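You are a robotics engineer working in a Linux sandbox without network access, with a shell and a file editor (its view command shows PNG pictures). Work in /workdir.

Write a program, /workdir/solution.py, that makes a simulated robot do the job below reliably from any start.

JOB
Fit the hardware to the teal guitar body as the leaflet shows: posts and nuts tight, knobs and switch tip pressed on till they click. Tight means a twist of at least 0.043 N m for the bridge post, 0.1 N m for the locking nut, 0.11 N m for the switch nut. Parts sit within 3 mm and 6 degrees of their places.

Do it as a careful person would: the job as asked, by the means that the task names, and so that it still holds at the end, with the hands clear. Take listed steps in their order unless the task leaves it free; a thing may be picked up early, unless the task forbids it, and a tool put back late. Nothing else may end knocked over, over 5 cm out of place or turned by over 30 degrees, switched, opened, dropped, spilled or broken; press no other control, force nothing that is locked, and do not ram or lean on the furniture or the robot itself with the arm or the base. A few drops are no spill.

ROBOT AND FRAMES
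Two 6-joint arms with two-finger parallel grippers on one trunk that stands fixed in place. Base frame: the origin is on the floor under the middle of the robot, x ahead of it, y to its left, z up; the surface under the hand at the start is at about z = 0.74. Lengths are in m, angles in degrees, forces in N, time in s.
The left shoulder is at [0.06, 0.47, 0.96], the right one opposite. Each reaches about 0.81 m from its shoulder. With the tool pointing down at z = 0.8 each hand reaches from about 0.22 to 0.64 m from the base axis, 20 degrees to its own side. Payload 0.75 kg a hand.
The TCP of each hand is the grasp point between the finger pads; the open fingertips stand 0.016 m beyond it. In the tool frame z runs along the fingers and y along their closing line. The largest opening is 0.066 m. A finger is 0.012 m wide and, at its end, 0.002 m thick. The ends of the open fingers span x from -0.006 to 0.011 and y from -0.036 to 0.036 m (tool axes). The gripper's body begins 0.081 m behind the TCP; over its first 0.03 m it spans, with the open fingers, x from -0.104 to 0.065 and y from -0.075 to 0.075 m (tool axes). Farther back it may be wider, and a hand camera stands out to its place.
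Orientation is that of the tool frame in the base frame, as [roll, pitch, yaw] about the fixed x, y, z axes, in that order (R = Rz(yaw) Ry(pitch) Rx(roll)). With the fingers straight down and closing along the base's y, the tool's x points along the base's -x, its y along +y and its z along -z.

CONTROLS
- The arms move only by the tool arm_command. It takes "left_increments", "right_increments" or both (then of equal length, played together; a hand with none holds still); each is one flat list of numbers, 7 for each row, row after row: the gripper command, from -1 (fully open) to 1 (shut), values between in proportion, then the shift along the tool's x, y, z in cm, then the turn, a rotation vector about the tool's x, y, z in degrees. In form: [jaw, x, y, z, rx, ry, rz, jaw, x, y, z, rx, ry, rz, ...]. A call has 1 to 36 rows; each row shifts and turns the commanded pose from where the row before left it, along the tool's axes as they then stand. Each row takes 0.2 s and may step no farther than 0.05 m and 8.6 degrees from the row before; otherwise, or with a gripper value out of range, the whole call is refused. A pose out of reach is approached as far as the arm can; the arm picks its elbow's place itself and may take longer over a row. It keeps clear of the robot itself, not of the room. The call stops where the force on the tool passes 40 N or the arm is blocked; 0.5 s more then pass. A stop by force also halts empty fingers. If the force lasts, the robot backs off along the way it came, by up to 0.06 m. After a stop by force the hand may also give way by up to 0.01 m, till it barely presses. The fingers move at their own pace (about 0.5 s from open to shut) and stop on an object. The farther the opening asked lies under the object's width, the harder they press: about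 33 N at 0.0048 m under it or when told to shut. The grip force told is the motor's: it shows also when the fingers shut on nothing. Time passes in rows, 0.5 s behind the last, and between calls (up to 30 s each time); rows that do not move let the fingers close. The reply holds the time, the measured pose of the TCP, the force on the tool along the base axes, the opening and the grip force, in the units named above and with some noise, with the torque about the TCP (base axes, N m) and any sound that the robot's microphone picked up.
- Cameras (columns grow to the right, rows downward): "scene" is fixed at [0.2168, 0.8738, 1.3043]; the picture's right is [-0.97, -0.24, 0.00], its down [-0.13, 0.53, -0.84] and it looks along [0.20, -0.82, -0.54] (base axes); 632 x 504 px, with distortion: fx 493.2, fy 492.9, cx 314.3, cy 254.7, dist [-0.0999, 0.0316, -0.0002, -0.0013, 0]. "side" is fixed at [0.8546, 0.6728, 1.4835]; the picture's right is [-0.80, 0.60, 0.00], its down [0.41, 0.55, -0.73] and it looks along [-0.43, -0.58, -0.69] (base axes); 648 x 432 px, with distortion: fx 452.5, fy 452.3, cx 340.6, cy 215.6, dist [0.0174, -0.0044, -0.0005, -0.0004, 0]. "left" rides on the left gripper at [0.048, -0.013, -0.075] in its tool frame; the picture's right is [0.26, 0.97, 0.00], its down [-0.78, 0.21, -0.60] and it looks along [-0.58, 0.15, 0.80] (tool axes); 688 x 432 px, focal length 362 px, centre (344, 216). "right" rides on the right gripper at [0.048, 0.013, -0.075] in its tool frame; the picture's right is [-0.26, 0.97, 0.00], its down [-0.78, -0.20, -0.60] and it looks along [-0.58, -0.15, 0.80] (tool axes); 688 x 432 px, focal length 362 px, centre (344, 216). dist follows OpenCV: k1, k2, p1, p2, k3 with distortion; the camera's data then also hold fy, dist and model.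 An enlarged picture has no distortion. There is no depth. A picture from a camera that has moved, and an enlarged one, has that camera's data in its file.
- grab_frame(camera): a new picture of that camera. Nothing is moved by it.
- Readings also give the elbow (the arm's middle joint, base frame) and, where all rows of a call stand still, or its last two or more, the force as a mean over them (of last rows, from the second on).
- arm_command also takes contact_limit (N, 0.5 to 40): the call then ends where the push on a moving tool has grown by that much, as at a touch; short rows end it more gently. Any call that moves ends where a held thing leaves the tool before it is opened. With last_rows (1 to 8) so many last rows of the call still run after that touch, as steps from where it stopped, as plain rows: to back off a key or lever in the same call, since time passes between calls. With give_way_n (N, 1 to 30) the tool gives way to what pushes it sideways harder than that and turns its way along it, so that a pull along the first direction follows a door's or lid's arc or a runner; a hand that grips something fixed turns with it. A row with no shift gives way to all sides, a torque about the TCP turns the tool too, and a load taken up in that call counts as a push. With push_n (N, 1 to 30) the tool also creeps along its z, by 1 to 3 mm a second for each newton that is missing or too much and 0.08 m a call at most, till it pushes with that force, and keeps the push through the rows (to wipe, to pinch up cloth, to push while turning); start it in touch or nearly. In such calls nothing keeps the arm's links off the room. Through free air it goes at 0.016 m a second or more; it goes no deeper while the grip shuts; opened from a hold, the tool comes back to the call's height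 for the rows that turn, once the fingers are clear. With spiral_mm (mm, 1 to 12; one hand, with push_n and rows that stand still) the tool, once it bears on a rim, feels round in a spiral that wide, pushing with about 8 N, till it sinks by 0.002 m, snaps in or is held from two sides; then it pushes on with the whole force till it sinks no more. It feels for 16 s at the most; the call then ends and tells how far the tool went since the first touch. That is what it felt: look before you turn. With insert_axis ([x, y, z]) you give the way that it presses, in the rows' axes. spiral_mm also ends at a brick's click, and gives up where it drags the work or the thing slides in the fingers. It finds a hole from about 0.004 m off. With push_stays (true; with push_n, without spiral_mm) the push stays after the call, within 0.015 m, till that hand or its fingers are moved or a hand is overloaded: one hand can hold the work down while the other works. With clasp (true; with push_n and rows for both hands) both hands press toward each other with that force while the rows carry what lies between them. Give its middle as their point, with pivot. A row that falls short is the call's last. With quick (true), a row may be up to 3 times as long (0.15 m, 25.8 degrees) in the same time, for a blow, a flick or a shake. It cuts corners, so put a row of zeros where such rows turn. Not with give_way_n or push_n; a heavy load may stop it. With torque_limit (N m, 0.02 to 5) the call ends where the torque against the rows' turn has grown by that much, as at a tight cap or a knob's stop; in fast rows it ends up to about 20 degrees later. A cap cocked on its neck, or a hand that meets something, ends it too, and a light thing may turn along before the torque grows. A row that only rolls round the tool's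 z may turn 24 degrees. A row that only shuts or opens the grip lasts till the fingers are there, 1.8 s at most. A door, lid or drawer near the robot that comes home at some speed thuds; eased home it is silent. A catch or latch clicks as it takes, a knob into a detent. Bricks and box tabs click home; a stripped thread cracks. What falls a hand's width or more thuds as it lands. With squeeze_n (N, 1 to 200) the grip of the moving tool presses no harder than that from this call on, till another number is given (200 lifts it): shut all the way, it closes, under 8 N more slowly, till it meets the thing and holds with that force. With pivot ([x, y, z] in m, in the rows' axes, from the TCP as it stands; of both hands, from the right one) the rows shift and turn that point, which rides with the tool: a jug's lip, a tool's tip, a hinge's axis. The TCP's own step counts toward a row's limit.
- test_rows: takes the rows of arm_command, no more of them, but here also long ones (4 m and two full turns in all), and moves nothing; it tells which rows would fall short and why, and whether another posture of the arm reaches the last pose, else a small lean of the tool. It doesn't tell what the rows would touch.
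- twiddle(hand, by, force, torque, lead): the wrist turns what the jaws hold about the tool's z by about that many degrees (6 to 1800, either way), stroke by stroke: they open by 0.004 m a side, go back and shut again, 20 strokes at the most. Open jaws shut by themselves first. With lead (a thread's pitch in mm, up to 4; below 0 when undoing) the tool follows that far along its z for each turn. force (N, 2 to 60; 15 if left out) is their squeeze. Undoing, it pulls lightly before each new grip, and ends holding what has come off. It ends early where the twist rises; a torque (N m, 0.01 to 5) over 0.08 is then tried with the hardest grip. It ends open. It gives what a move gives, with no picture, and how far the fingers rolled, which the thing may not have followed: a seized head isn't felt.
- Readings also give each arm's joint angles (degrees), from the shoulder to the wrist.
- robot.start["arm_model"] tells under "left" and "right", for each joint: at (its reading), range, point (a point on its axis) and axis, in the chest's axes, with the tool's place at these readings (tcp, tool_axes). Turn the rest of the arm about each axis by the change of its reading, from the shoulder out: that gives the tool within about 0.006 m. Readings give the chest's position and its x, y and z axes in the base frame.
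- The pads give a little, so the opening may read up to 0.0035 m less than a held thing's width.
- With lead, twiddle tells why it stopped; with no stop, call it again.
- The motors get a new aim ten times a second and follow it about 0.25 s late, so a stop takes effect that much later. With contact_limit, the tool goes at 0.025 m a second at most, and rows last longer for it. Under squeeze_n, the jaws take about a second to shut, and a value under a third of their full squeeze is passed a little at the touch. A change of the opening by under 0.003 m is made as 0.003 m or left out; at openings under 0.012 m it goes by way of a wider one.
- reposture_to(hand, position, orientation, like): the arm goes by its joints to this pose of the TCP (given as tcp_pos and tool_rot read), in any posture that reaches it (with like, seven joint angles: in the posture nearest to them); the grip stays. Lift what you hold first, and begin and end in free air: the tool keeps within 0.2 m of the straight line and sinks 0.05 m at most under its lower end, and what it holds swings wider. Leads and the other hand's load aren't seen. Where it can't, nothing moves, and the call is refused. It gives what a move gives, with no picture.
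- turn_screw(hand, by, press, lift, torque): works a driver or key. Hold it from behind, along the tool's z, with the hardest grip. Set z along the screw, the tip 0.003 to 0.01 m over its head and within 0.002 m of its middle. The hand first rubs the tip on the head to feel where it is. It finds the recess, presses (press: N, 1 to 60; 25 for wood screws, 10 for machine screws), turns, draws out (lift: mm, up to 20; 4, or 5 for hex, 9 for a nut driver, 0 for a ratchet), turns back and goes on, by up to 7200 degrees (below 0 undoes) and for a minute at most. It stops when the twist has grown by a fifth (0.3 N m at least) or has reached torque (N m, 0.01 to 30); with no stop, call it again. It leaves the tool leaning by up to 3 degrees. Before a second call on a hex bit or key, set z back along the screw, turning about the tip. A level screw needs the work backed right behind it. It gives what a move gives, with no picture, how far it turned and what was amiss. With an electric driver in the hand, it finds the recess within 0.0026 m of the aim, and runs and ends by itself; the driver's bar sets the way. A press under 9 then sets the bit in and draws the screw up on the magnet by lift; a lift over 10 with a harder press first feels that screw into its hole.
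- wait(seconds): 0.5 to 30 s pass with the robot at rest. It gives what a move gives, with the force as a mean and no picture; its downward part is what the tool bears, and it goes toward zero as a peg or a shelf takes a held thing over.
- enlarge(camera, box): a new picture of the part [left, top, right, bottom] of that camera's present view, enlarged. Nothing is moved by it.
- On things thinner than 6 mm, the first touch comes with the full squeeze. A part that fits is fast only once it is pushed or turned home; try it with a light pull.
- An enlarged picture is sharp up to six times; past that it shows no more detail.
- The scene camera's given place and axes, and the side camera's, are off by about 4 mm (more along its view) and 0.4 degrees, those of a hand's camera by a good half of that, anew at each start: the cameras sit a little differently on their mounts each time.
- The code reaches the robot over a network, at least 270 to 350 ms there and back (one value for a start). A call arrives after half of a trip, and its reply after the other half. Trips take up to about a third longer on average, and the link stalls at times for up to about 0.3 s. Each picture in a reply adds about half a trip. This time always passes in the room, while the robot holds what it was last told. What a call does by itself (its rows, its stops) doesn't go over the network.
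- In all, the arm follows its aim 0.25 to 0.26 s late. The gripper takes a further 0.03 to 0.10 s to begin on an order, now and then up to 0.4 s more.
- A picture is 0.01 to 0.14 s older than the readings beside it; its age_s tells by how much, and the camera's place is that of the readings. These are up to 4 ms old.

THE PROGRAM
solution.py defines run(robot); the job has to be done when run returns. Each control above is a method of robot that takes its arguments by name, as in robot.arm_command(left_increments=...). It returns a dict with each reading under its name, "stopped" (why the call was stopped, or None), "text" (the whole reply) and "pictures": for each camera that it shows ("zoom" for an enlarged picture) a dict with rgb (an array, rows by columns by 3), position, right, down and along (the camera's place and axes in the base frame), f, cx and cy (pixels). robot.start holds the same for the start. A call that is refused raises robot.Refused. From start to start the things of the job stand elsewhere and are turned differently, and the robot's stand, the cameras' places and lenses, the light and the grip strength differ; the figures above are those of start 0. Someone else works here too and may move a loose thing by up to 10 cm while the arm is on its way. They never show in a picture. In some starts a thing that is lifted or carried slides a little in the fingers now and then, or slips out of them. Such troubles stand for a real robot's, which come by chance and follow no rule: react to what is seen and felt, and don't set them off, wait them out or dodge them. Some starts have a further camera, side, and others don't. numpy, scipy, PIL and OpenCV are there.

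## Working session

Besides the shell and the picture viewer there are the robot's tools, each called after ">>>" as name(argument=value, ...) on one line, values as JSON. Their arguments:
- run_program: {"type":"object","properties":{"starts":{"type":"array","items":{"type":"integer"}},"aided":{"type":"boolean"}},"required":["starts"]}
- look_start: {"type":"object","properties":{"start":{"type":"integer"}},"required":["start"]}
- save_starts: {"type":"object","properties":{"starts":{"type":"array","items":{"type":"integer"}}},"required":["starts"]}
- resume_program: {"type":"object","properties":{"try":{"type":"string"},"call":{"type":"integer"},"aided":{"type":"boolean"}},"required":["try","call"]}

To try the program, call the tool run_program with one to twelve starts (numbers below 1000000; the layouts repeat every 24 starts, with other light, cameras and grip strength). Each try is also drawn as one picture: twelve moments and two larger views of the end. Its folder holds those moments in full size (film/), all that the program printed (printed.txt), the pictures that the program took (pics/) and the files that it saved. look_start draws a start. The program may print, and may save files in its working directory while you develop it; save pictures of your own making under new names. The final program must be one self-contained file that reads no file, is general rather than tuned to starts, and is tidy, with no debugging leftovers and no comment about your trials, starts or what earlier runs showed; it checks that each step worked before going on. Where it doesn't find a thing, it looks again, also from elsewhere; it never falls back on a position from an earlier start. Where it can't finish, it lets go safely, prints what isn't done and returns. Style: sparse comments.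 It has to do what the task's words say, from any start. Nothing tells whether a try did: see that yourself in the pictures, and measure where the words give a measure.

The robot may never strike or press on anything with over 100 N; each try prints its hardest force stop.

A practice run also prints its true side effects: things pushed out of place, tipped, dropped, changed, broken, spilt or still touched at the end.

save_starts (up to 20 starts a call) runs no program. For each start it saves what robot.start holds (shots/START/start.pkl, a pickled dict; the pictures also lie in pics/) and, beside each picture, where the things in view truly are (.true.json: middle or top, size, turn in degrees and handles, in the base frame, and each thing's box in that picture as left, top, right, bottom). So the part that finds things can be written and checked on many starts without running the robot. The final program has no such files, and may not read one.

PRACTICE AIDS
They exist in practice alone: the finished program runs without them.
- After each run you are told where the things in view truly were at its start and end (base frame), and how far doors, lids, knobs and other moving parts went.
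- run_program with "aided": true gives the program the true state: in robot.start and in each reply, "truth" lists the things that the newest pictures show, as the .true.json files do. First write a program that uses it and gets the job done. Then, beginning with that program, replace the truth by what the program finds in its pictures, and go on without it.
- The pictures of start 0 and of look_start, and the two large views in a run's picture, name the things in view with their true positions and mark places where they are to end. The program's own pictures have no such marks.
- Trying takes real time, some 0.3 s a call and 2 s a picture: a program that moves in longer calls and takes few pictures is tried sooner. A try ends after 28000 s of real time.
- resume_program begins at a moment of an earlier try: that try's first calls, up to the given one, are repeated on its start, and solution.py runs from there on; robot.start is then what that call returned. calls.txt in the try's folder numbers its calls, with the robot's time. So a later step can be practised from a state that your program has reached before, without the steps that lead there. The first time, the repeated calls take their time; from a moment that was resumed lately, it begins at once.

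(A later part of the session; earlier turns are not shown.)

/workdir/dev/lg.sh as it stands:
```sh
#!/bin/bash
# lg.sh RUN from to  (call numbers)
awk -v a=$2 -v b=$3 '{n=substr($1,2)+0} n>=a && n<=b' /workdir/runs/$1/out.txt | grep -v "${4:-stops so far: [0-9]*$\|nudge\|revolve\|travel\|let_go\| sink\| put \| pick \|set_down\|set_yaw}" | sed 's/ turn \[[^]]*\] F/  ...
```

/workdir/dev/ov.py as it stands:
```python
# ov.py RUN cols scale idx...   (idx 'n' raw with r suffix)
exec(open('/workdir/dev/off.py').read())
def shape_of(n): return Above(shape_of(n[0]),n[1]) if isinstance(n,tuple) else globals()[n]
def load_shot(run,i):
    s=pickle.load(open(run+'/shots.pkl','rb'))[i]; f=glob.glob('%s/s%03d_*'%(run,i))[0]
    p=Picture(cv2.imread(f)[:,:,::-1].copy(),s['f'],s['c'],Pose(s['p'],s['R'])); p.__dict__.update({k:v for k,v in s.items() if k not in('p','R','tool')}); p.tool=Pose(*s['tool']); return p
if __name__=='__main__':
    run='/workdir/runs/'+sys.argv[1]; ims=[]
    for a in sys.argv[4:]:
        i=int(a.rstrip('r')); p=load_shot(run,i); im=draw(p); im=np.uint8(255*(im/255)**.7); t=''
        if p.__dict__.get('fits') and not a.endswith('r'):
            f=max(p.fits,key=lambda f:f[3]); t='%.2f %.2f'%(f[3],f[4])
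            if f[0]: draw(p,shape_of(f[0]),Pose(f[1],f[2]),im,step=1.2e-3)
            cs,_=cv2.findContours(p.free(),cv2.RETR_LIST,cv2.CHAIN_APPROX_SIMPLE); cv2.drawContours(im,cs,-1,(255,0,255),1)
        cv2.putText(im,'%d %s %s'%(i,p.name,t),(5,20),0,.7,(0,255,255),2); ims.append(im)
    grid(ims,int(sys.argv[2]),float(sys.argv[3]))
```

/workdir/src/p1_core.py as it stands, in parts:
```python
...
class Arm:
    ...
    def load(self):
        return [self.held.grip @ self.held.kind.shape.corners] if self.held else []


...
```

```bash
cd /workdir; ls runs/029_start30/s*.jpg | sed 's/.*\/s//; s/.jpg//' | tr '\n' ' ' | cut -c1-1500; echo; ls runs/029_start44/s*.jpg | sed 's/.*\/s//; s/.jpg//' | tr '\n' ' ' | cut -c1-1800
```

```text
000_spot 001_check_load 002_check_load 003_spot 004_confirm 005_confirm 006_confirm 007_examine 008_examine 009_examine 010_spot 011_check_load 012_aim_by 013_check_load 014_spot 015_spot 016_check_load 017_check_load 018_spot 019_spot 020_check_load 021_aim_by 022_check_load 023_spot 024_spot 025_check_load 026_aim_by 027_check_load 028_spot 029_spot 030_check_load 031_aim_by 032_check_load 033_spot 034_spot 035_check_load 036_confirm 037_confirm 038_confirm 039_search 040_search 041_search 042_search 043_search 044_search 045_search 046_search 047_examine 048_examine 049_examine 050_examine 051_examine 052_examine 053_examine 054_examine 055_examine 056_examine 057_examine 058_examine 059_examine 060_examine 061_examine 062_examine 063_examine 064_examine 065_examine 066_examine 067_examine 068_examine 069_examine 070_examine 071_examine 072_examine 073_examine 074_examine 075_examine 076_examine 077_examine 078_examine 079_examine 080_examine 081_examine 082_examine 083_examine 084_examine 085_examine 086_examine 087_examine 088_examine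 089_examine 090_examine 091_examine 092_search 093_search 094_search 095_search 096_search 097_search 098_search 099_search 100_search 101_search 102_search 103_search 104_search 105_search 106_search 107_search 108_search 109_search 110_search 111_search 112_search 113_search 114_search 115_search 116_search 117_search 118_search 119_search 120_search 121_search 122_search 123_search 124_search 125_search 126_search 127_search 128_examine 

000_spot 001_check_load 002_check_load 003_spot 004_spot 005_check_load 006_aim_by 007_check_load 008_spot 009_spot 010_check_load 011_check_load 012_spot 013_spot 014_check_load 015_aim_by 016_check_load 017_spot 018_spot 019_check_load 020_aim_by 021_check_load 022_spot 023_spot 024_check_load 025_aim_by 026_check_load 027_spot 028_spot 029_confirm 030_confirm 031_confirm 032_spot 033_confirm 034_confirm 035_confirm 036_spot 037_confirm 038_confirm 039_confirm 040_spot 041_confirm 042_confirm 043_confirm 044_spot 045_confirm 046_confirm 047_confirm 048_spot 049_check_load 050_search 051_search 052_search 053_search 054_search 055_search 056_examine 057_examine 058_examine 059_examine 060_examine 061_examine 062_examine 063_examine 064_examine 065_examine 066_examine 067_examine 068_examine 069_examine 070_examine 071_examine 072_examine 073_examine 074_examine 075_examine 076_examine 077_examine 078_examine 079_examine 080_examine 081_examine 082_examine 083_examine 084_examine 085_examine 086_examine 087_examine 088_examine 089_examine 090_examine 091_examine 092_examine 093_examine 094_examine 095_examine 096_examine 097_examine 098_examine 099_examine 100_examine 101_confirm 102_search 103_search 104_search 105_search 106_search 107_search 108_examine 109_examine 110_examine 111_examine 112_spot 113_confirm 114_confirm 115_confirm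 116_search 117_search 118_search 119_search 120_search 121_search 122_search 123_search 124_search 125_confirm 126_confirm 127_search 128_search 129_search 130_search 131_search 132_search 133_search 134_search 135_search 136_search 137_search 138_search 139_search 140_search 141_search 142_search 143_search 144_search 145_search 146_search 147_search 148_search 149_search 150_search 151_search 152_search 153_search 154_search 155_search 
```

```bash
cd /workdir; dev/lg.sh 029_start36 958 1060 | head -40; python dev/ov.py 029_start30 3 0.6 35 36r 37r 39r 40r 41r 42r 43r 44r; cp pics/t.png pics/t30.png; python dev/ov.py 029_start44 3 0.6 49 50r 51r 52r 53r 54r 101r 112 113r; cp pics/t.png pics/t44.png
```

```text
[958 1857s] spot 0s (P[491.3 -66.6 777.3] t0.0 y-179.8, 0.6855) s82 was P[492.1 -66.1 778. ] t0.0 y-179.8
[958 1857s] fit_part 56s 
[958 1857s] ===== RINGS
[958 1857s] plan_take 0s (right, P[ 364.7 -479.2 740. ] t0.0 y163.4, P[39.9 -6.3 17.9] t157.5 y90.0, 0.0092) pickup ring
[961 1872s] spot 0s (P[ 364.9 -478.3 740.2] t0.0 y163.3, 0.6625) s83 was P[ 364.7 -479.2 740. ] t0.0 y163.4
[965 1879s] home 5s miss [ 0.26 0.09 -0.56]
[968 1882s] check_load 0s 0.5509 s84 grip [ -4.12 -39.75 3.63] axis [ 0.38 -0. -0.92] q[ 16. 17. 132. -27. 47. -36.] open 7.8 sq 33
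[968 1882s] plan_place 0s 
[977 1898s] lay_down 16s 
[984 1912s] confirm 13s 
[984 1912s] search 13s 
[984 1912s] plan_take 0s (right, P[ 382. -476.1 740.2] t0.6 y163.5, P[39.9 -4.2 18. ] t165.0 y90.0, 0.0092) pickup ring
[987 1929s] spot 0s (P[ 382. -475.7 740.6] t0.6 y163.6, 0.6808) s88 was P[ 382. -476.1 740.2] t0.6 y163.5
[991 1936s] home 4s miss [ 0.17 0.09 -0.03]
[994 1939s] check_load 0s 0.5222 s89 grip [ -3.84 -39.67 2.13] axis [ 0.26 0. -0.97] q[ 12. 16. 130. -21. 44. -46.] open 7.8 sq 33
[994 1939s] plan_place 0s 
[1004 1956s] lay_down 17s 
[1011 1974s] confirm 18s 
[1011 1974s] search 18s 
[1011 1974s] plan_take 0s (right, P[ 387.8 -476.8 740.2] t0.2 y162.9, P[39.9 -4.2 18. ] t165.0 y90.0, 0.0092) pickup ring
[1014 1988s] spot 0s (P[ 387.9 -476.4 740.2] t0.2 y162.9, 0.6964) s93 was P[ 387.8 -476.8 740.2] t0.2 y162.9
[1018 1995s] home 5s miss [1.06 0.21 0.19]
[1021 1998s] check_load 0s 0.5375 s94 grip [ -4.64 -39.86 2.35] axis [ 0.26 0. -0.97] q[ 11. 16. 129. -22. 43. -45.] open 7.8 sq 32
[1021 1998s] plan_place 0s 
[1031 2015s] lay_down 17s 
[1038 2028s] confirm 13s 
[1038 2028s] search 13s 
[1038 2028s] plan_take 0s (right, P[ 392.4 -476.1 740.7] t0.6 y162.7, P[39.9 -4.2 18. ] t165.0 y90.0, 0.0092) pickup ring
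[1041 2045s] spot 0s (P[ 392.4 -475.7 740.3] t0.6 y162.7, 0.6414) s98 was P[ 392.4 -476.1 740.7] t0.6 y162.7
[1045 2052s] home 4s miss [-2.46 -0.16 -0.22]
[1048 2056s] check_load 0s 0.5238 s99 grip [ -2.71 -39.84 3.33] axis [ 0.25 0. -0.97] q[ 11. 17. 128. -20. 44. -47.] open 7.8 sq 33
[1048 2056s] plan_place 0s 
[1057 2071s] lay_down 16s 
```

View /workdir/pics/t30.png

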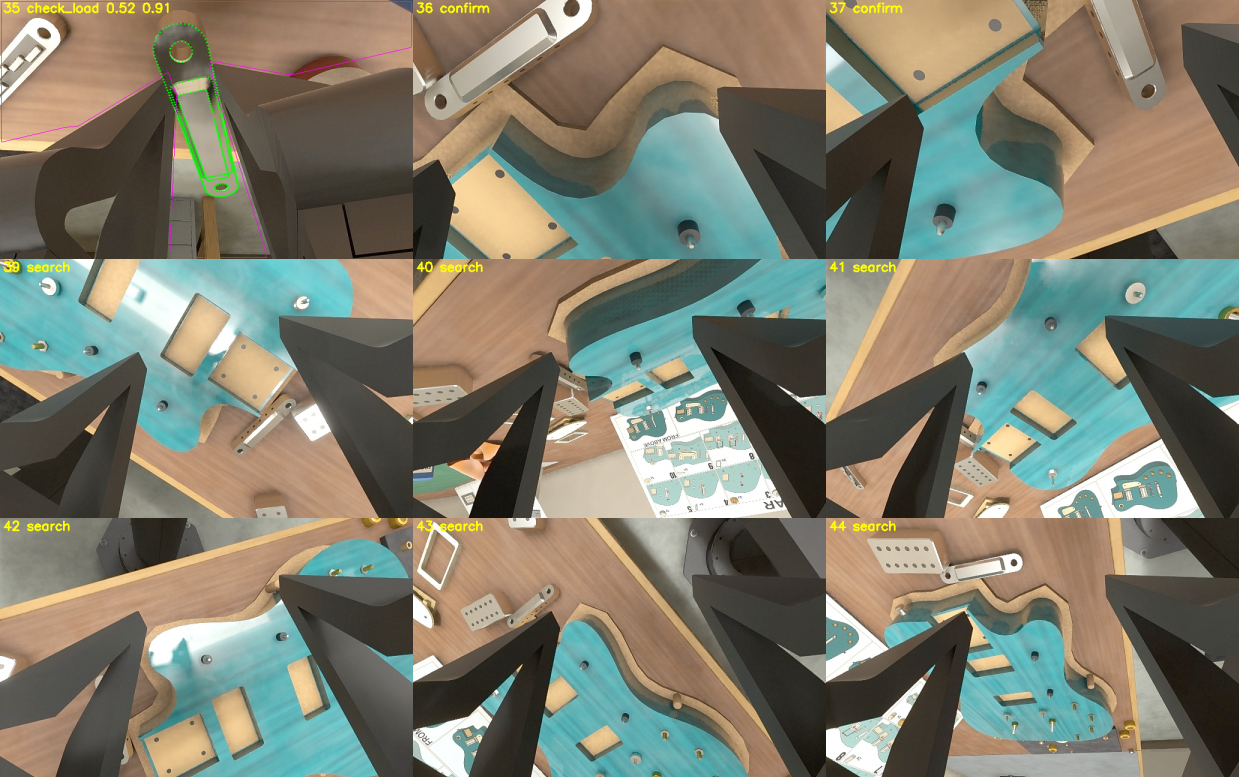

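View /workdir/pics/t44.png

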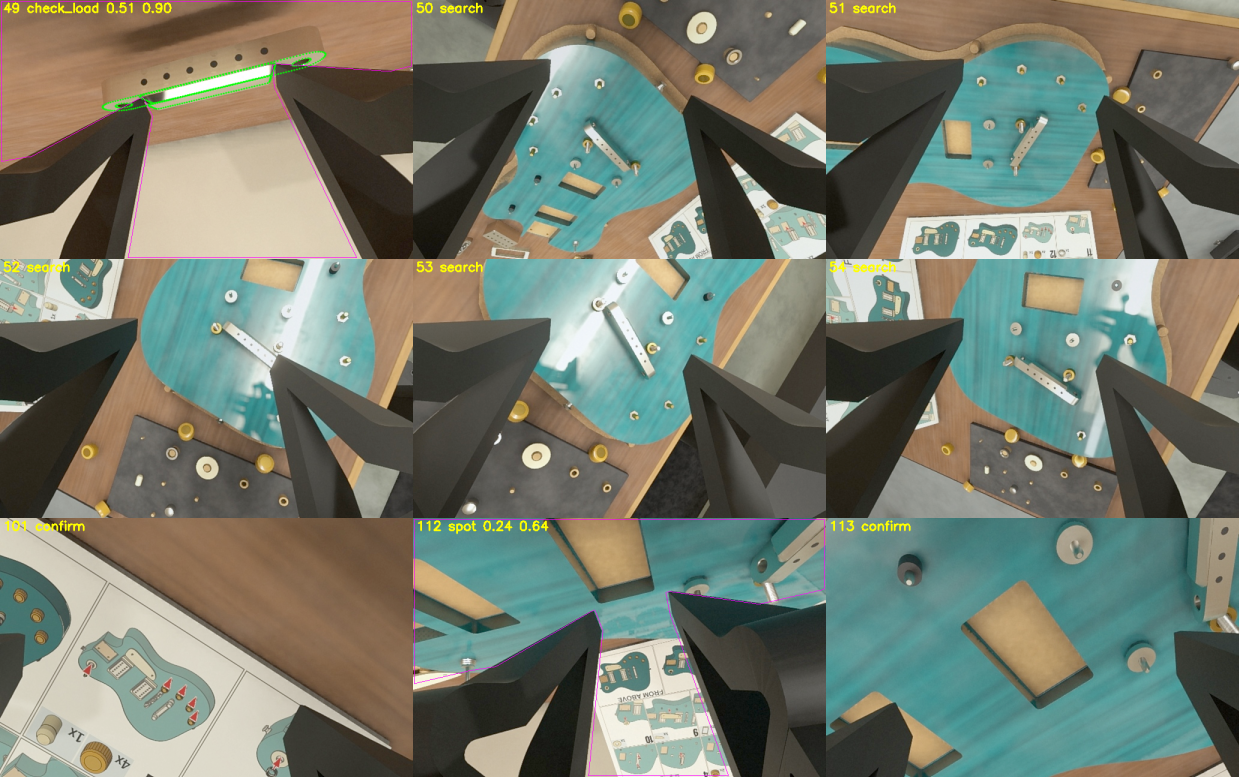

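```bash
cd /workdir; cat dev/off.py dev/state.py dev/build.sh dev/truthworld.py; ls runs/029_start25/state* runs/029_start36/state*; sed -n '/^\[1056 /,/^\[1060 /p' runs/029_start25/out.txt | cut -c1-220; grep -n "^105[5-8]" runs/029_start25/calls.txt | cut -c1-300
```

```text
import sys,pickle,glob,cv2,time,numpy as np
np.set_printoptions(precision=2,suppress=True,linewidth=200)
for f in sorted(glob.glob('/workdir/src/p*.py')): exec(compile(open(f).read(),f,'exec'))
class Fake: pass
def fakebot(n):
    r=Fake(); r.start=pickle.load(open(f'/workdir/shots/{n}/start.pkl','rb')); return Bot(r)
def shots(run,only=None):
    out=[]
    for i,s in enumerate(pickle.load(open(run+'/shots.pkl','rb'))):
        if only and not any(o in s['name'] for o in only): continue
        f=glob.glob('%s/s%03d_*'%(run,i))[0]
        p=Picture(cv2.imread(f)[:,:,::-1].copy(),s['f'],s['c'],Pose(s['p'],s['R'])); p.i=i
        p.__dict__.update({k:v for k,v in s.items() if k not in('p','R','tool')})
        if 'tool' in s:
            p.tool=Pose(*s['tool']); p.fingers=s.get('fingers') or [(p.pose.inv@p.tool)@c for c in finger_hulls(p.opening)]
        out.append(p)
    return out
def draw(pic,shape=None,pose=None,im=None,col=(0,255,0),step=.6e-3,text=None):
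    if im is None: im=np.ascontiguousarray(pic.rgb[:,:,::-1]).astype(np.uint8)
    if shape is not None:
        for u in outline_in(pic,shape,pose,step)[1]:
            if abs(u).max()<3000: cv2.circle(im,(int(u[0]*16),int(u[1]*16)),14,col,-1,cv2.LINE_AA,4)
    if text: cv2.putText(im,text,(125,20),0,.6,(0,255,255),2)
    return im
def grid(ims,cols,s=1,crop=0,out='/workdir/pics/t.png'):
    ims=[i[:,crop:i.shape[1]-crop] for i in ims]
    if s!=1: ims=[cv2.resize(i,None,fx=s,fy=s,interpolation=cv2.INTER_AREA) for i in ims]
    h=max(i.shape[0] for i in ims); w=max(i.shape[1] for i in ims)
    ims=[np.pad(i,((0,h-i.shape[0]),(0,w-i.shape[1]),(0,0))) for i in ims]
    while len(ims)%cols: ims.append(ims[0]*0)
    cv2.imwrite(out,np.vstack([np.hstack(ims[i:i+cols]) for i in range(0,len(ims),cols)]))
def rect(pic,O,a,b,ea,eb,k=16,step=2):
    xs=np.arange(-ea,ea,1/k); ys=np.arange(eb[1],eb[0],-1/k)
    P=O+xs[None,:,None]*a/1000+ys[:,None,None]*b/1000
    im=cv2.remap(pic.rgb[:,:,::-1],pic.project(P).astype(np.float32),None,cv2.INTER_LINEAR); g=im.copy()
    for x in range(-int(ea//step)*step,int(ea)+1,step):
        u=int((x+ea)*k); cv2.line(g,(u,0),(u,len(ys)),(0,255,0) if x%(5*step) else (0,0,255)); cv2.putText(im,str(x),(u-5,10),0,.33,(255,255,0))
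    for y in range(-int(-eb[0]//step)*step,int(eb[1])+1,step):
        v=int((eb[1]-y)*k); cv2.line(g,(0,v),(len(xs),v),(0,255,0) if y%(5*step) else (0,0,255)); cv2.putText(im,str(y),(0,v+3),0,.33,(255,255,0))
    im=cv2.addWeighted(im,.8,g,.2,0); cv2.putText(im,getattr(pic,'name',''),(30,len(ys)-5),0,.5,(0,255,255)); return im
def tri(pics,uvs):
    A=np.zeros((3,3));b=np.zeros(3)
    for p,uv in zip(pics,uvs):
        d=unit(p.ray(uv)); M=np.eye(3)-np.outer(d,d); A+=M;b+=M@p.pose.p
    return np.linalg.solve(A,b)
def side(pic,O,ea=12,eb=(-6,20),**k):
    d=unit((O-pic.pose.p)*[1,1,0]); return rect(pic,np.array(O),np.cross(d,UP),UP,ea,eb,**k)
def survey_of(run,n=None,only=['wide']):
    n=int(run.split('start')[-1]) if n is None else n
    b=fakebot(n%24); P=shots(run,only)
    for p in P: p.arm=b.left if p.side=='left' else b.right; p.arm.place_picture(p)
    return b,P
def calibrated(run):
    b,P=survey_of(run)
    for a,c in zip(b.arms,pickle.load(open(run+'/cal.pkl','rb'))[0]): a.offset,a.mount=c[:6],c[6:]
    for p in P: p.arm.place_picture(p)
    return b,P
def mosaic(P,z,cell=.001,slant=45,**k):
    ch=Chart(z,cell,**k); A=np.array([np.where(ch.shown(p,slant)[...,None]>0,ch.warp(p,p.rgb),np.nan) for p in P],np.float16)
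    import warnings; warnings.simplefilter('ignore')
    out=np.zeros(A.shape[1:],np.uint8)
    for i in range(0,len(out),50): out[i:i+50]=np.nan_to_num(np.nanmedian(A[:,i:i+50].astype(np.float32),0))
    return ch,out
def topview(ch,im,step=.05):
    im=np.ascontiguousarray(im[::-1,::-1,::-1]); H,W=im.shape[:2]
    for x in np.arange(.0,1,step):
        r=int(H-1-(x-ch.low[0])/ch.cell); cv2.line(im,(0,r),(12,r),(0,255,0)); cv2.putText(im,'%.2f'%x,(14,r+4),0,.4,(0,255,0))
    for y in np.arange(-.8,.8,step):
        c=int(W-1-(y-ch.low[1])/ch.cell); cv2.line(im,(c,0),(c,12),(0,255,0)); cv2.putText(im,'%.2f'%y,(c-14,24),0,.35,(0,255,0))
    return im
import json
def truth(n):
    T={}
    for f in glob.glob('/workdir/shots/%d/pics/*.true.json'%(n%24)):
        for t in json.load(open(f))['things']: T[t['name'],tuple(t['centre'])]=t
    return list(T.values())
def known(n):
    run='runs/013_start%d'%n; b,P=calibrated(run); c=pickle.load(open(run+'/cal.pkl','rb')); return b,P,Pose(*c[1]),Pose(*c[2])
def surveyed(run,only=None):
    n=int(run.split('start')[-1]); b=fakebot(n%24); c=pickle.load(open(run+'/cal.pkl','rb'))
    for a,v in zip(b.arms,c[0]): a.offset,a.mount=v[:6],v[6:]
    P=shots(run,only)
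    for p in P: p.arm=b.left if p.side=='left' else b.right; p.arm.place_picture(p)
    return b,P,Pose(*c[1]),Pose(*c[2]),c
def finely(run,use=None):
    b,P,G,M,c=surveyed(run); S=[];Q=[]
    for p in P:
        if p.name.startswith('mark') and int(p.name[4:])<17:
            k=int(p.name[4:]); t=int(k>=13); s=sighting(p,*(FIXTURES+MAT_MARKS)[k],(G,M)[t])
            if s: S.append((t,*s)); Q.append(p)
    (G,M),miss=calibrate_finely(b.arms,Q,S,(G,M),c[3]); print('miss',miss/MM,len(S))
    for p in P: p.arm.place_picture(p)
    return b,P,G,M,c,S,Q
def plan_view(P,pose,z,x=(-200,200),y=(-280,200),k=2,n=5):
    xs=np.arange(*x,1/k); ys=np.arange(y[1],y[0],-1/k); X=pose@(np.dstack([*np.meshgrid(xs,ys),np.full((len(ys),len(xs)),z)])*MM)
    A=[];W=[]
    for p in P:
        uv=p.project(X).astype(np.float32); ok=cv2.remap(p.free(),uv,None,cv2.INTER_NEAREST)>0
        if ok.any(): A.append(cv2.remap(p.rgb[:,:,::-1],uv,None,cv2.INTER_LINEAR)); W.append((ok*unit(p.pose.p-X)[...,2]).astype(np.float32))
    A=np.array(A); o=np.argsort(-np.array(W),0)[:n]
    im=np.median(np.take_along_axis(A,o[...,None],0),0); im=np.uint8(np.clip(255*(im/255)**.6,0,255)).copy()
    for v in range(x[0],x[1],20): u=int((v-x[0])*k); cv2.line(im,(u,0),(u,8),(0,255,0)); cv2.putText(im,str(v),(u-12,20),0,.33,(0,255,0))
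    for v in range(y[0],y[1],20): u=int((y[1]-v)*k); cv2.line(im,(0,u),(8,u),(0,255,0)); cv2.putText(im,str(v),(10,u+4),0,.33,(0,255,0))
    return im
KINDS={k.name:k for k in (POSTS,SPACERS,NUTS,KNOBS,TIPS,WASHERS,SWITCH_NUTS,TAILPIECES,BRIDGES,PICKUPS,RINGS,GUARDS)}
exec(open('/workdir/dev/state.py').read())
import base64, zlib
def save_state(w):
    P = lambda p: None if p is None else (p.p, p.R)
    arms = w.bot.arms
    return zlib.compress(pickle.dumps(dict(cal=[np.r_[a.offset, a.mount] for a in arms], body=P(w.body), mat=P(w.mat), hull=w.hull, front=w.front, stand=P(w.stand),
        parts=[(p.kind.name, P(p.pose), P(p.grip), P(p.last), p.fitted, p.moved) for p in w.parts], more=[(p.pinch, p.width, p.askew, p.turned) for p in w.parts], held=[w.parts.index(a.held) if a.held else None for a in arms], jaw=[a.jaw for a in arms], aim=[a.aim for a in arms], bias=[a.bias for a in arms])))
def load_state(bot, blob):
    d = pickle.loads(zlib.decompress(blob)); P = lambda p: Pose(*p) if isinstance(p, tuple) else None
    kinds = {k.name: k for k in globals().values() if isinstance(k, Kind)}
    w = World.__new__(World); w.body_checked = False; w.bot, w.chart, w.hull, w.front, w.parts = bot, Chart(0, MM), d['hull'], d['front'], []
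    for name, pose, grip, last, fitted, moved in d['parts']:
        p = Part(kinds[name], P(pose)); p.grip, p.last, p.fitted, p.moved = P(grip), P(last), fitted, moved; w.parts.append(p)
    for p, m in zip(w.parts, d.get('more', ())): p.pinch, p.width, p.askew, p.turned = m
    w.stand = P(d['stand']) if 'stand' in d else [p.pose for p in w.parts if p.kind is GUARDS][0]
    for a, c, h in zip(bot.arms, d['cal'], d['held']): a.offset, a.mount, a.held = c[:6], c[6:], None if h is None else w.parts[h]
    w.build(P(d['body']), P(d['mat'])); w.saved = d
    return w
#!/bin/bash
cd /workdir; cat src/p*.py dev/devrun.py "$@" > solution.py; python -m py_compile solution.py && wc -l solution.py
exec(open('/workdir/dev/off.py').read()); exec(open('/workdir/dev/state.py').read())
import json
def truth(n):
    seen={}
    for f in glob.glob('/workdir/shots/%d/pics/*.true.json'%n):
        t=json.load(open(f)); t=t if isinstance(t,list) else t.get('things',t)
        for x in t: seen[(x['name'],tuple(x.get('centre',x.get('top',[]))))]=x
    return list(seen.values())
def truthworld(n):
    b=fakebot(n); T=truth(n); w=World.__new__(World); w.body_checked=False; w.bot,w.chart,w.parts,w.stand=b,Chart(0,MM),[],None
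    W=np.array([x for x in T if x['name']=='switch washer'][0]['centre'])
    w.hull=np.zeros(Chart(0,4*MM).shape,np.float32); w.front=W[0]-.19
    K={'bridge':BRIDGES,'tailpiece':TAILPIECES,'covered pickup':PICKUPS,'pickup ring':RINGS,'finger guard':GUARDS}
    for x in T:
        if x['name'] in K:
            k=K[x['name']]; w.parts.append(Part(k,Pose((*x['centre'][:2],x['foot_top_z'][0]),about(2,rad(x['yaw']+90*(k is not GUARDS))))))
            if k is GUARDS: w.stand=w.parts[-1].pose
    w.build(Pose((W[0]+.005,W[1]-.24,.789)),Pose((W[0],W[1],.75)))
    return w
def hold_brief(stance,hand,width):
    t=stance@hand; y=hand.R[:,1]
    return 'lean%.0f roll%.0f skew%.0f w%.1f at%s'%(angle_between(t.axis,-UP),deg(np.arcsin(y[2])),wrap(2*(bearing(y)-90))/2,width/MM,np.round(hand@PAD/MM))
def simulate(w,part,seat,rng,verbose=False):
    out=[]
    for hop in range(4):
        t=time.time(); take=plan_take(w,part,seat,rng,0); t1=time.time()-t
        if not take: out.append('NO PLAN'); break
        arm,stance,hand,width=take; arm.q=arm.solve(stance@hand); part.grip,part.width,arm.held,part.pose=hand.inv.turned(about(1,rad(rng.normal()*1.5)),PAD)+rng.normal(size=3)*(1.2,0,.9)*MM,width,part,None
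        place=plan_place(w,arm,seat,rng); arm.held=None
        out.append('%s %s room%.0f -> %s %.0f+%.0fs'%(arm.side[0],hold_brief(stance,hand,width),arm.room(arm.q),'NO PLACE' if place is None else 'SEAT' if place is seat else np.round(place.pose.p/MM),t1,time.time()-t-t1))
        if place is None: break
        cost=rate_place(arm,w.obstacles(),part.kind,place,part.hold())[:,0]; part.pose=stances(part.kind,place.pose)[cost.argmin()]
        if place is seat: out[-1]+=' lean%.0f'%angle_between((part.pose@hand).axis,-UP); break
    part.pose=seat.pose; part.fitted=True
    return out
if __name__=='__main__':
  rng=np.random.default_rng(0)
  for n in map(int,sys.argv[1:]):
    w=truthworld(n); b=w.bot
    for kind,seat in seats(w):
        parts=[p for p in w.parts if p.kind is kind and not p.fitted]
        if not parts: continue
        part=parts[0]; r=(part.pose.p-b.right.shoulder)*(1,1,0)
        where='%s d%.3f ang%.0f'%(kind.name,norm(r),abs(wrap(2*(bearing(part.pose.R[:,0])-bearing(r)))/2))
        out=simulate(w,part,seat,rng)
        if norm(r)>.66 or len(out)>2 or 'SEAT' not in out[-1]: print(n,where,' | '.join(out),flush=True)
runs/029_start25/state.bin
runs/029_start25/state_1016.bin
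runs/029_start25/state_1175.bin
runs/029_start25/state_1232.bin
runs/029_start25/state_1264.bin
runs/029_start25/state_1318.bin
runs/029_start25/state_384.bin
runs/029_start25/state_541.bin
runs/029_start25/state_568.bin
runs/029_start25/state_598.bin
runs/029_start25/state_657.bin
runs/029_start25/state_771.bin
runs/029_start25/state_891.bin
runs/029_start25/state_946.bin
runs/029_start25/state_986.bin
runs/029_start36/state.bin
runs/029_start36/state_375.bin
runs/029_start36/state_529.bin
runs/029_start36/state_558.bin
runs/029_start36/state_584.bin
runs/029_start36/state_645.bin
runs/029_start36/state_738.bin
runs/029_start36/state_845.bin
runs/029_start36/state_898.bin
runs/029_start36/state_925.bin
runs/029_start36/state_958.bin
[1056 2022s]     check_load 0s 0.6083 s88 grip [17.68  0.33 18.49] axis [ 0.61  0.   -0.8 ] q[ -0.  26. 124.  66.  37.  51.] open 44.4 sq 28
[1056 2022s]   pick 22s  
[1056 2022s]   plan_place 0s Place(P[493.1  35.5 788.9] tilt 0.0 yaw -178.8) 
[1057 2030s]    >> arm_command stops so far: 1 | stopped in row 33 (right hand): the arm was blocked; the commanded pose is now the measured one
[1058 2031s]    >> reposture_to stops so far: 1
[1058 2031s]         travel TROUBLE the arm was stopped on its way
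[1058 2031s]       aim_by TROUBLE the arm was stopped on its way
[1058 2031s]     put TROUBLE the arm was stopped on its way
[1058 2031s]   set_down TROUBLE the arm was stopped on its way
[1059 2032s]    >> reposture_to stops so far: 1
[1060 2035s]    >> arm_command stops so far: 1
1055:1055 2021.9 s arm_command
1056:1056 2022.3 s enlarge
1057:1057 2030.0 s arm_command
1058:1058 2031.1 s reposture_to
```

```bash
cd /workdir; cat dev/devrun.py; python - <<'E'
import pickle,numpy as np
np.set_printoptions(precision=3,suppress=True,linewidth=200)
L=pickle.load(open('runs/029_start25/log.pkl','rb')); print(type(L),len(L)); x=L[1056]; 
for i in (1055,1056,1057): print({k:(v if k!='kw' and k!='args' else '...') for k,v in L[i].items()} if isinstance(L[i],dict) else [str(y)[:900] for y in L[i]])
E
```

```text
# ---- dev harness
import pickle, time, traceback
np.set_printoptions(precision=2, suppress=True, linewidth=200)
CAL = {18: ([0.23,0.35,-0.19,0.05,0.00,-2.76,1.92,-0.90,0.45,-0.06,-0.17,0.08],[0.26,0.06,0.08,-1.54,0.74,0.15,5.41,1.06,-2.84,0.08,0.02,0.01])}
OUT = open('out.txt', 'w')
SHOTS, LOG = [], []
NOW = [0., 0]
def say(*a):
    print('[%d %.0fs]' % (NOW[1], NOW[0]), *a, file=OUT, flush=True)
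def setcal(b, n):
    for arm, c in zip(b.arms, CAL[n]):
        arm.offset = rad(c[:6]); arm.mount = np.r_[np.array(c[6:9]) / 1000, rad(c[9:])]
def keep(name, pic, **kw):
    cv2.imwrite('s%03d_%s.jpg' % (len(SHOTS), name), pic.rgb[:, :, ::-1], [cv2.IMWRITE_JPEG_QUALITY, 97])
    SHOTS.append(dict(name=name, p=pic.pose.p, R=pic.pose.R, f=pic.f, c=pic.c, q=pic.q, side=pic.arm.side, opening=pic.opening, tool=(pic.tool.p, pic.tool.R), call=NOW[1], fingers=pic.fingers, **kw))
    return pic
_call = Bot.call
def call(self, name, **kw):
    aims = [a.aim.copy() for a in self.arms]
    r = _call(self, name, **kw)
    NOW[1] += 1
    NOW[0] = r.get('clock', NOW[0])
    LOG.append(dict(name=name, kw=kw, r={k: v for k, v in r.items() if k not in ('pictures',)}, aims=aims, qs=[a.q.copy() for a in self.arms], n=NOW[1]))
    extra = [l for l in r.get('text', '').split('\n') if l and not l.startswith(('clock', 'left_', 'right_', 'chest', 'truth')) and 'joints allow' not in l]
    if extra and name not in ('enlarge', 'grab_frame'): say('   >>', name, ' | '.join(extra)[:400])
    return r
Bot.call = call
def dump():
    pickle.dump(LOG, open('log.pkl', 'wb')); pickle.dump(SHOTS, open('shots.pkl', 'wb'))
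def run(robot):
    try:
        main(robot)
    except Exception:
        say(traceback.format_exc())
    finally:
        dump()
<class 'list'> 2725
{'name': 'enlarge', 'kw': '...', 'r': {'stopped': None, 'text': '1.10 times; it has an f, cx and cy of its own', '1.10 times; it has an f, cx and cy of its own': '', 'truth': [{'name': 'covered pickup', 'centre': [0.489, 0.03, 0.791], 'size': [0.038, 0.07, 0.026], 'yaw': 91.0, 'tilt': 0, 'foot_top_z': [0.778, 0.804]}, {'name': 'pickup ring', 'centre': [0.375, -0.236, 0.744], 'size': [0.046, 0.089, 0.008], 'yaw': -85.0, 'tilt': 0, 'foot_top_z': [0.74, 0.748]}, {'name': 'brass spacer', 'centre': [0.529, 0.122, 0.794], 'size': [0.014, 0.013, 0.008], 'yaw': 118.0, 'tilt': 0, 'foot_top_z': [0.79, 0.798]}, {'name': 'covered pickup', 'centre': [0.49, -0.067, 0.791], 'size': [0.038, 0.07, 0.026], 'yaw': 91.0, 'tilt': 0, 'foot_top_z': [0.778, 0.804]}, {'name': 'pickup ring', 'centre': [0.462, -0.336, 0.774], 'size': [0.046, 0.089, 0.008], 'yaw': -23.0, 'tilt': 0, 'foot_top_z': [0.77, 0.778]}, {'name': 'brass spacer', 'centre': [0.447, 0.121, 0.794], 'size': [0.014, 0.013, 0.008], 'yaw': -156.0, 'tilt': 0, 'foot_top_z': [0.79, 0.798]}, {'name': 'bridge', 'centre': [0.489, 0.077, 0.803], 'size': [0.014, 0.087, 0.012], 'yaw': -89.0, 'tilt': 0, 'foot_top_z': [0.797, 0.809]}, {'name': 'tailpiece', 'centre': [0.489, 0.121, 0.805], 'size': [0.018, 0.101, 0.015], 'yaw': -90.0, 'tilt': 0, 'foot_top_z': [0.798, 0.813]}, {'name': 'switch washer', 'centre': [0.485, 0.314, 0.759], 'size': [0.034, 0.032, 0.002], 'yaw': -90.0, 'tilt': 0, 'foot_top_z': [0.758, 0.76]}, {'name': 'finger guard', 'centre': [0.606, -0.274, 0.755], 'size': [0.125, 0.046, 0.003], 'yaw': -105.0, 'tilt': 0, 'foot_top_z': [0.754, 0.757]}, {'name': 'bridge post', 'centre': [0.452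, 0.077, 0.796], 'size': [0.016, 0.016, 0.022], 'yaw': -75.0, 'tilt': 0, 'foot_top_z': [0.785, 0.807]}, {'name': 'locking nut', 'centre': [0.448, 0.121, 0.815], 'size': [0.016, 0.016, 0.012], 'yaw': -121.0, 'tilt': 0, 'foot_top_z': [0.809, 0.821]}, {'name': 'bridge post', 'centre': [0.526, 0.077, 0.796], 'size': [0.016, 0.016, 0.022], 'yaw': -167.0, 'tilt': 0, 'foot_top_z': [0.785, 0.807]}, {'name': 'locking nut', 'centre': [0.53, 0.121, 0.815], 'size': [0.016, 0.016, 0.012], 'yaw': -61.0, 'tilt': 0, 'foot_top_z': [0.809, 0.821]}, {'name': 'control knob', 'centre': [0.402, 0.421, 0.757], 'size': [0.025, 0.024, 0.014], 'yaw': -90.0, 'tilt': 0, 'foot_top_z': [0.75, 0.764]}, {'name': 'control knob', 'centre': [0.304, 0.308, 0.747], 'size': [0.025, 0.024, 0.014], 'yaw': -74.0, 'tilt': 0, 'foot_top_z': [0.74, 0.754]}]}, 'aims': [array([ 0.083, -0.202,  1.656,  0.002,  1.483, -0.006]), array([0.002, 0.429, 2.156, 1.142, 0.649, 0.911])], 'qs': [array([ 0.084, -0.194,  1.665,  0.005,  1.486, -0.007]), array([-0.002,  0.458,  2.153,  1.15 ,  0.645,  0.9  ])], 'n': 1056}
{'name': 'arm_command', 'kw': '...', 'r': {'stopped': 'stopped in row 33 (right hand): the arm was blocked; the commanded pose is now the measured one', 'text': "clock: 2030.0\nleft_tcp_pos: [0.3946, 0.441, 1.0996]\nleft_tool_rot: [-179.8, 10.6, 174.8]\nleft_contact_force: [0.2, 0.8, 0.3]\nleft_torque: [0.01, 0.02, 0.05]\nleft_opening: 0.0276\nleft_grip_force: 0.0\nleft_joint angles: [4.8, -11.1, 0.0, 95.4, 0.3, 85.2, -0.4]\nleft_elbow: [0.061, 0.4699, 1.2659]\nright_tcp_pos: [0.4919, -0.1864, 0.7821]\nright_tool_rot: [-172.6, -23.2, -48.4]\nright_contact_force: [1.7, 0.9, 1.5]\nright_torque: [0.03, -0.05, -0.1]\nright_opening: 0.0444\nright_grip_force: 27.7\nright_joint angles: [42.0, 42.0, 0.0, 84.7, -30.9, 49.8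, -71.6]\nright_elbow: [0.2421, -0.3061, 1.1429]\nright joints allow a turn about the tool's z of: [240.0, -100.0]\nchest position: [0.0001, -0.0, 0.9601]\nchest axes: [[1.0, 0.0001, 0.0001], [-0.0001, 1.0, 0.0], [-0.0001, 0.0, 1.0]]\nstops so far: 1\nstopped in row 33 (right hand): the arm was blocked; the commanded pose is now the measured one", 'clock': 2030.0, 'left_tcp_pos': [0.3946, 0.441, 1.0996], 'left_tool_rot': [-179.8, 10.6, 174.8], 'left_contact_force': [0.2, 0.8, 0.3], 'left_torque': [0.01, 0.02, 0.05], 'left_opening': 0.0276, 'left_grip_force': 0.0, 'left_joint angles': [4.8, -11.1, 0.0, 95.4, 0.3, 85.2, -0.4], 'left_elbow': [0.061, 0.4699, 1.2659], 'right_tcp_pos': [0.4919, -0.1864, 0.7821], 'right_tool_rot': [-172.6, -23.2, -48.4], 'right_contact_force': [1.7, 0.9, 1.5], 'right_torque': [0.03, -0.05, -0.1], 'right_opening': 0.0444, 'right_grip_force': 27.7, 'right_joint angles': [42.0, 42.0, 0.0, 84.7, -30.9, 49.8, -71.6], 'right_elbow': [0.2421, -0.3061, 1.1429], "right joints allow a turn about the tool's z of": [240.0, -100.0], 'chest position': [0.0001, -0.0, 0.9601], 'chest axes': [[1.0, 0.0001, 0.0001], [-0.0001, 1.0, 0.0], [-0.0001, 0.0, 1.0]], 'stops so far': 1, 'stopped in row 33 (right hand)': 'the arm was blocked; the commanded pose is now the measured one', 'truth': [{'name': 'covered pickup', 'centre': [0.489, 0.031, 0.791], 'size': [0.038, 0.07, 0.026], 'yaw': 91.0, 'tilt': 0, 'foot_top_z': [0.778, 0.804]}, {'name': 'pickup ring', 'centre': [0.37, -0.258, 0.744], 'size': [0.046, 0.089, 0.008], 'yaw': -65.0, 'tilt': 0, 'foot_top_z': [0.74, 0.748]}, {'name': 'brass spacer', 'centre': [0.529, 0.122, 0.794], 'size': [0.014, 0.013, 0.008], 'yaw': 118.0, 'tilt': 0, 'foot_top_z': [0.79, 0.798]}, {'name': 'covered pickup', 'centre': [0.49, -0.067, 0.791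], 'size': [0.038, 0.07, 0.026], 'yaw': 91.0, 'tilt': 0, 'foot_top_z': [0.778, 0.804]}, {'name': 'pickup ring', 'centre': [0.509, -0.214, 0.777], 'size': [0.046, 0.089, 0.008], 'yaw': -140.0, 'tilt': 25, 'foot_top_z': [0.752, 0.802]}, {'name': 'brass spacer', 'centre': [0.447, 0.121, 0.794], 'size': [0.014, 0.013, 0.008], 'yaw': -156.0, 'tilt': 0, 'foot_top_z': [0.79, 0.798]}, {'name': 'bridge', 'centre': [0.489, 0.077, 0.803], 'size': [0.014, 0.087, 0.012], 'yaw': -89.0, 'tilt': 0, 'foot_top_z': [0.797, 0.809]}, {'name': 'tailpiece', 'centre': [0.489, 0.121, 0.805], 'size': [0.018, 0.101, 0.015], 'yaw': -91.0, 'tilt': 0, 'foot_top_z': [0.798, 0.813]}, {'name': 'switch washer', 'centre': [0.485, 0.314, 0.759], 'size': [0.034, 0.032, 0.002], 'yaw': -90.0, 'tilt': 0, 'foot_top_z': [0.758, 0.76]}, {'name': 'finger guard', 'centre': [0.606, -0.274, 0.755], 'size': [0.125, 0.046, 0.003], 'yaw': -105.0, 'tilt': 0, 'foot_top_z': [0.754, 0.757]}, {'name': 'bridge post', 'centre': [0.452, 0.077, 0.796], 'size': [0.016, 0.016, 0.022], 'yaw': -75.0, 'tilt': 0, 'foot_top_z': [0.785, 0.807]}, {'name': 'locking nut', 'centre': [0.448, 0.121, 0.815], 'size': [0.016, 0.016, 0.012], 'yaw': -121.0, 'tilt': 0, 'foot_top_z': [0.809, 0.821]}, {'name': 'bridge post', 'centre': [0.526, 0.077, 0.796], 'size': [0.016, 0.016, 0.022], 'yaw': -167.0, 'tilt': 0, 'foot_top_z': [0.785, 0.807]}, {'name': 'locking nut', 'centre': [0.53, 0.121, 0.815], 'size': [0.016, 0.016, 0.012], 'yaw': -61.0, 'tilt': 0, 'foot_top_z': [0.809, 0.821]}, {'name': 'control knob', 'centre': [0.402, 0.421, 0.757], 'size': [0.025, 0.024, 0.014], 'yaw': -90.0, 'tilt': 0, 'foot_top_z': [0.75, 0.764]}, {'name': 'control knob', 'centre': [0.304, 0.308, 0.747], 'size': [0.025, 0.024, 0.014], 'yaw': -74.0, 'tilt': 0, 'foot_top_z':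 [0.74, 0.754]}]}, 'aims': [array([ 0.083, -0.202,  1.656,  0.002,  1.483, -0.006]), array([ 1.058,  0.763,  1.295, -0.835,  0.856, -1.672])], 'qs': [array([ 0.084, -0.194,  1.665,  0.005,  1.486, -0.007]), array([ 0.733,  0.733,  1.478, -0.539,  0.869, -1.25 ])], 'n': 1057}
{'name': 'reposture_to', 'kw': '...', 'r': {'stopped': None, 'text': 'clock: 2031.1\nleft_tcp_pos: [0.3946, 0.4409, 1.0996]\nleft_tool_rot: [-179.8, 10.6, 174.8]\nleft_contact_force: [0.6, 0.0, 0.9]\nleft_torque: [0.04, 0.0, 0.0]\nleft_opening: 0.0276\nleft_grip_force: 0.1\nleft_joint angles: [4.8, -11.1, 0.0, 95.4, 0.3, 85.2, -0.4]\nleft_elbow: [0.061, 0.4699, 1.2659]\nright_tcp_pos: [0.4918, -0.1864, 0.7819]\nright_tool_rot: [-172.6, -23.2, -48.4]\nright_contact_force: [0.7, -0.8, -0.3]\nright_torque: [-0.07, 0.0, -0.02]\nright_opening: 0.0444\nright_grip_force: 27.3\nright_joint angles: [42.0, 42.0, 0.0, 84.8, -30.9, 49.8, -71.6]\nright_elbow: [0.2421, -0.3061, 1.1429]\nchest position: [0.0001, -0.0, 0.9601]\nchest axes: [[1.0, 0.0, 0.0], [0.0, 1.0, 0.0], [0.0, 0.0, 1.0]]\nstops so far: 1', 'clock': 2031.1, 'left_tcp_pos': [0.3946, 0.4409, 1.0996], 'left_tool_rot': [-179.8, 10.6, 174.8], 'left_contact_force': [0.6, 0.0, 0.9], 'left_torque': [0.04, 0.0, 0.0], 'left_opening': 0.0276, 'left_grip_force': 0.1, 'left_joint angles': [4.8, -11.1, 0.0, 95.4, 0.3, 85.2, -0.4], 'left_elbow': [0.061, 0.4699, 1.2659], 'right_tcp_pos': [0.4918, -0.1864, 0.7819], 'right_tool_rot': [-172.6, -23.2, -48.4], 'right_contact_force': [0.7, -0.8, -0.3], 'right_torque': [-0.07, 0.0, -0.02], 'right_opening': 0.0444, 'right_grip_force': 27.3, 'right_joint angles': [42.0, 42.0, 0.0, 84.8, -30.9, 49.8, -71.6], 'right_elbow': [0.2421, -0.3061, 1.1429], 'chest position': [0.0001, -0.0, 0.9601], 'chest axes': [[1.0, 0.0, 0.0],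 [0.0, 1.0, 0.0], [0.0, 0.0, 1.0]], 'stops so far': 1, 'truth': [{'name': 'covered pickup', 'centre': [0.489, 0.031, 0.791], 'size': [0.038, 0.07, 0.026], 'yaw': 91.0, 'tilt': 0, 'foot_top_z': [0.778, 0.804]}, {'name': 'pickup ring', 'centre': [0.37, -0.258, 0.744], 'size': [0.046, 0.089, 0.008], 'yaw': -65.0, 'tilt': 0, 'foot_top_z': [0.74, 0.748]}, {'name': 'brass spacer', 'centre': [0.529, 0.122, 0.794], 'size': [0.014, 0.013, 0.008], 'yaw': 118.0, 'tilt': 0, 'foot_top_z': [0.79, 0.798]}, {'name': 'covered pickup', 'centre': [0.49, -0.067, 0.791], 'size': [0.038, 0.07, 0.026], 'yaw': 91.0, 'tilt': 0, 'foot_top_z': [0.778, 0.804]}, {'name': 'pickup ring', 'centre': [0.509, -0.215, 0.777], 'size': [0.046, 0.089, 0.008], 'yaw': -140.0, 'tilt': 25, 'foot_top_z': [0.752, 0.801]}, {'name': 'brass spacer', 'centre': [0.447, 0.121, 0.794], 'size': [0.014, 0.013, 0.008], 'yaw': -156.0, 'tilt': 0, 'foot_top_z': [0.79, 0.798]}, {'name': 'bridge', 'centre': [0.489, 0.077, 0.803], 'size': [0.014, 0.087, 0.012], 'yaw': -89.0, 'tilt': 0, 'foot_top_z': [0.797, 0.809]}, {'name': 'tailpiece', 'centre': [0.489, 0.121, 0.805], 'size': [0.018, 0.101, 0.015], 'yaw': -91.0, 'tilt': 0, 'foot_top_z': [0.798, 0.813]}, {'name': 'switch washer', 'centre': [0.485, 0.314, 0.759], 'size': [0.034, 0.032, 0.002], 'yaw': -90.0, 'tilt': 0, 'foot_top_z': [0.758, 0.76]}, {'name': 'finger guard', 'centre': [0.606, -0.274, 0.755], 'size': [0.125, 0.046, 0.003], 'yaw': -105.0, 'tilt': 0, 'foot_top_z': [0.754, 0.757]}, {'name': 'bridge post', 'centre': [0.452, 0.077, 0.796], 'size': [0.016, 0.016, 0.022], 'yaw': -75.0, 'tilt': 0, 'foot_top_z': [0.785, 0.807]}, {'name': 'locking nut', 'centre': [0.448, 0.121, 0.815], 'size': [0.016, 0.016, 0.012], 'yaw': -121.0, 'tilt': 0, 'foot_top_z': [0.809, 0.821]}, {'name':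 'bridge post', 'centre': [0.526, 0.077, 0.796], 'size': [0.016, 0.016, 0.022], 'yaw': -167.0, 'tilt': 0, 'foot_top_z': [0.785, 0.807]}, {'name': 'locking nut', 'centre': [0.53, 0.121, 0.815], 'size': [0.016, 0.016, 0.012], 'yaw': -61.0, 'tilt': 0, 'foot_top_z': [0.809, 0.821]}, {'name': 'control knob', 'centre': [0.402, 0.421, 0.757], 'size': [0.025, 0.024, 0.014], 'yaw': -90.0, 'tilt': 0, 'foot_top_z': [0.75, 0.764]}, {'name': 'control knob', 'centre': [0.304, 0.308, 0.747], 'size': [0.025, 0.024, 0.014], 'yaw': -74.0, 'tilt': 0, 'foot_top_z': [0.74, 0.754]}]}, 'aims': [array([ 0.083, -0.202,  1.656,  0.002,  1.483, -0.006]), array([ 0.733,  0.711,  1.469, -0.539,  0.867, -1.25 ])], 'qs': [array([ 0.084, -0.194,  1.665,  0.005,  1.486, -0.007]), array([ 0.733,  0.733,  1.479, -0.539,  0.869, -1.25 ])], 'n': 1058}
```

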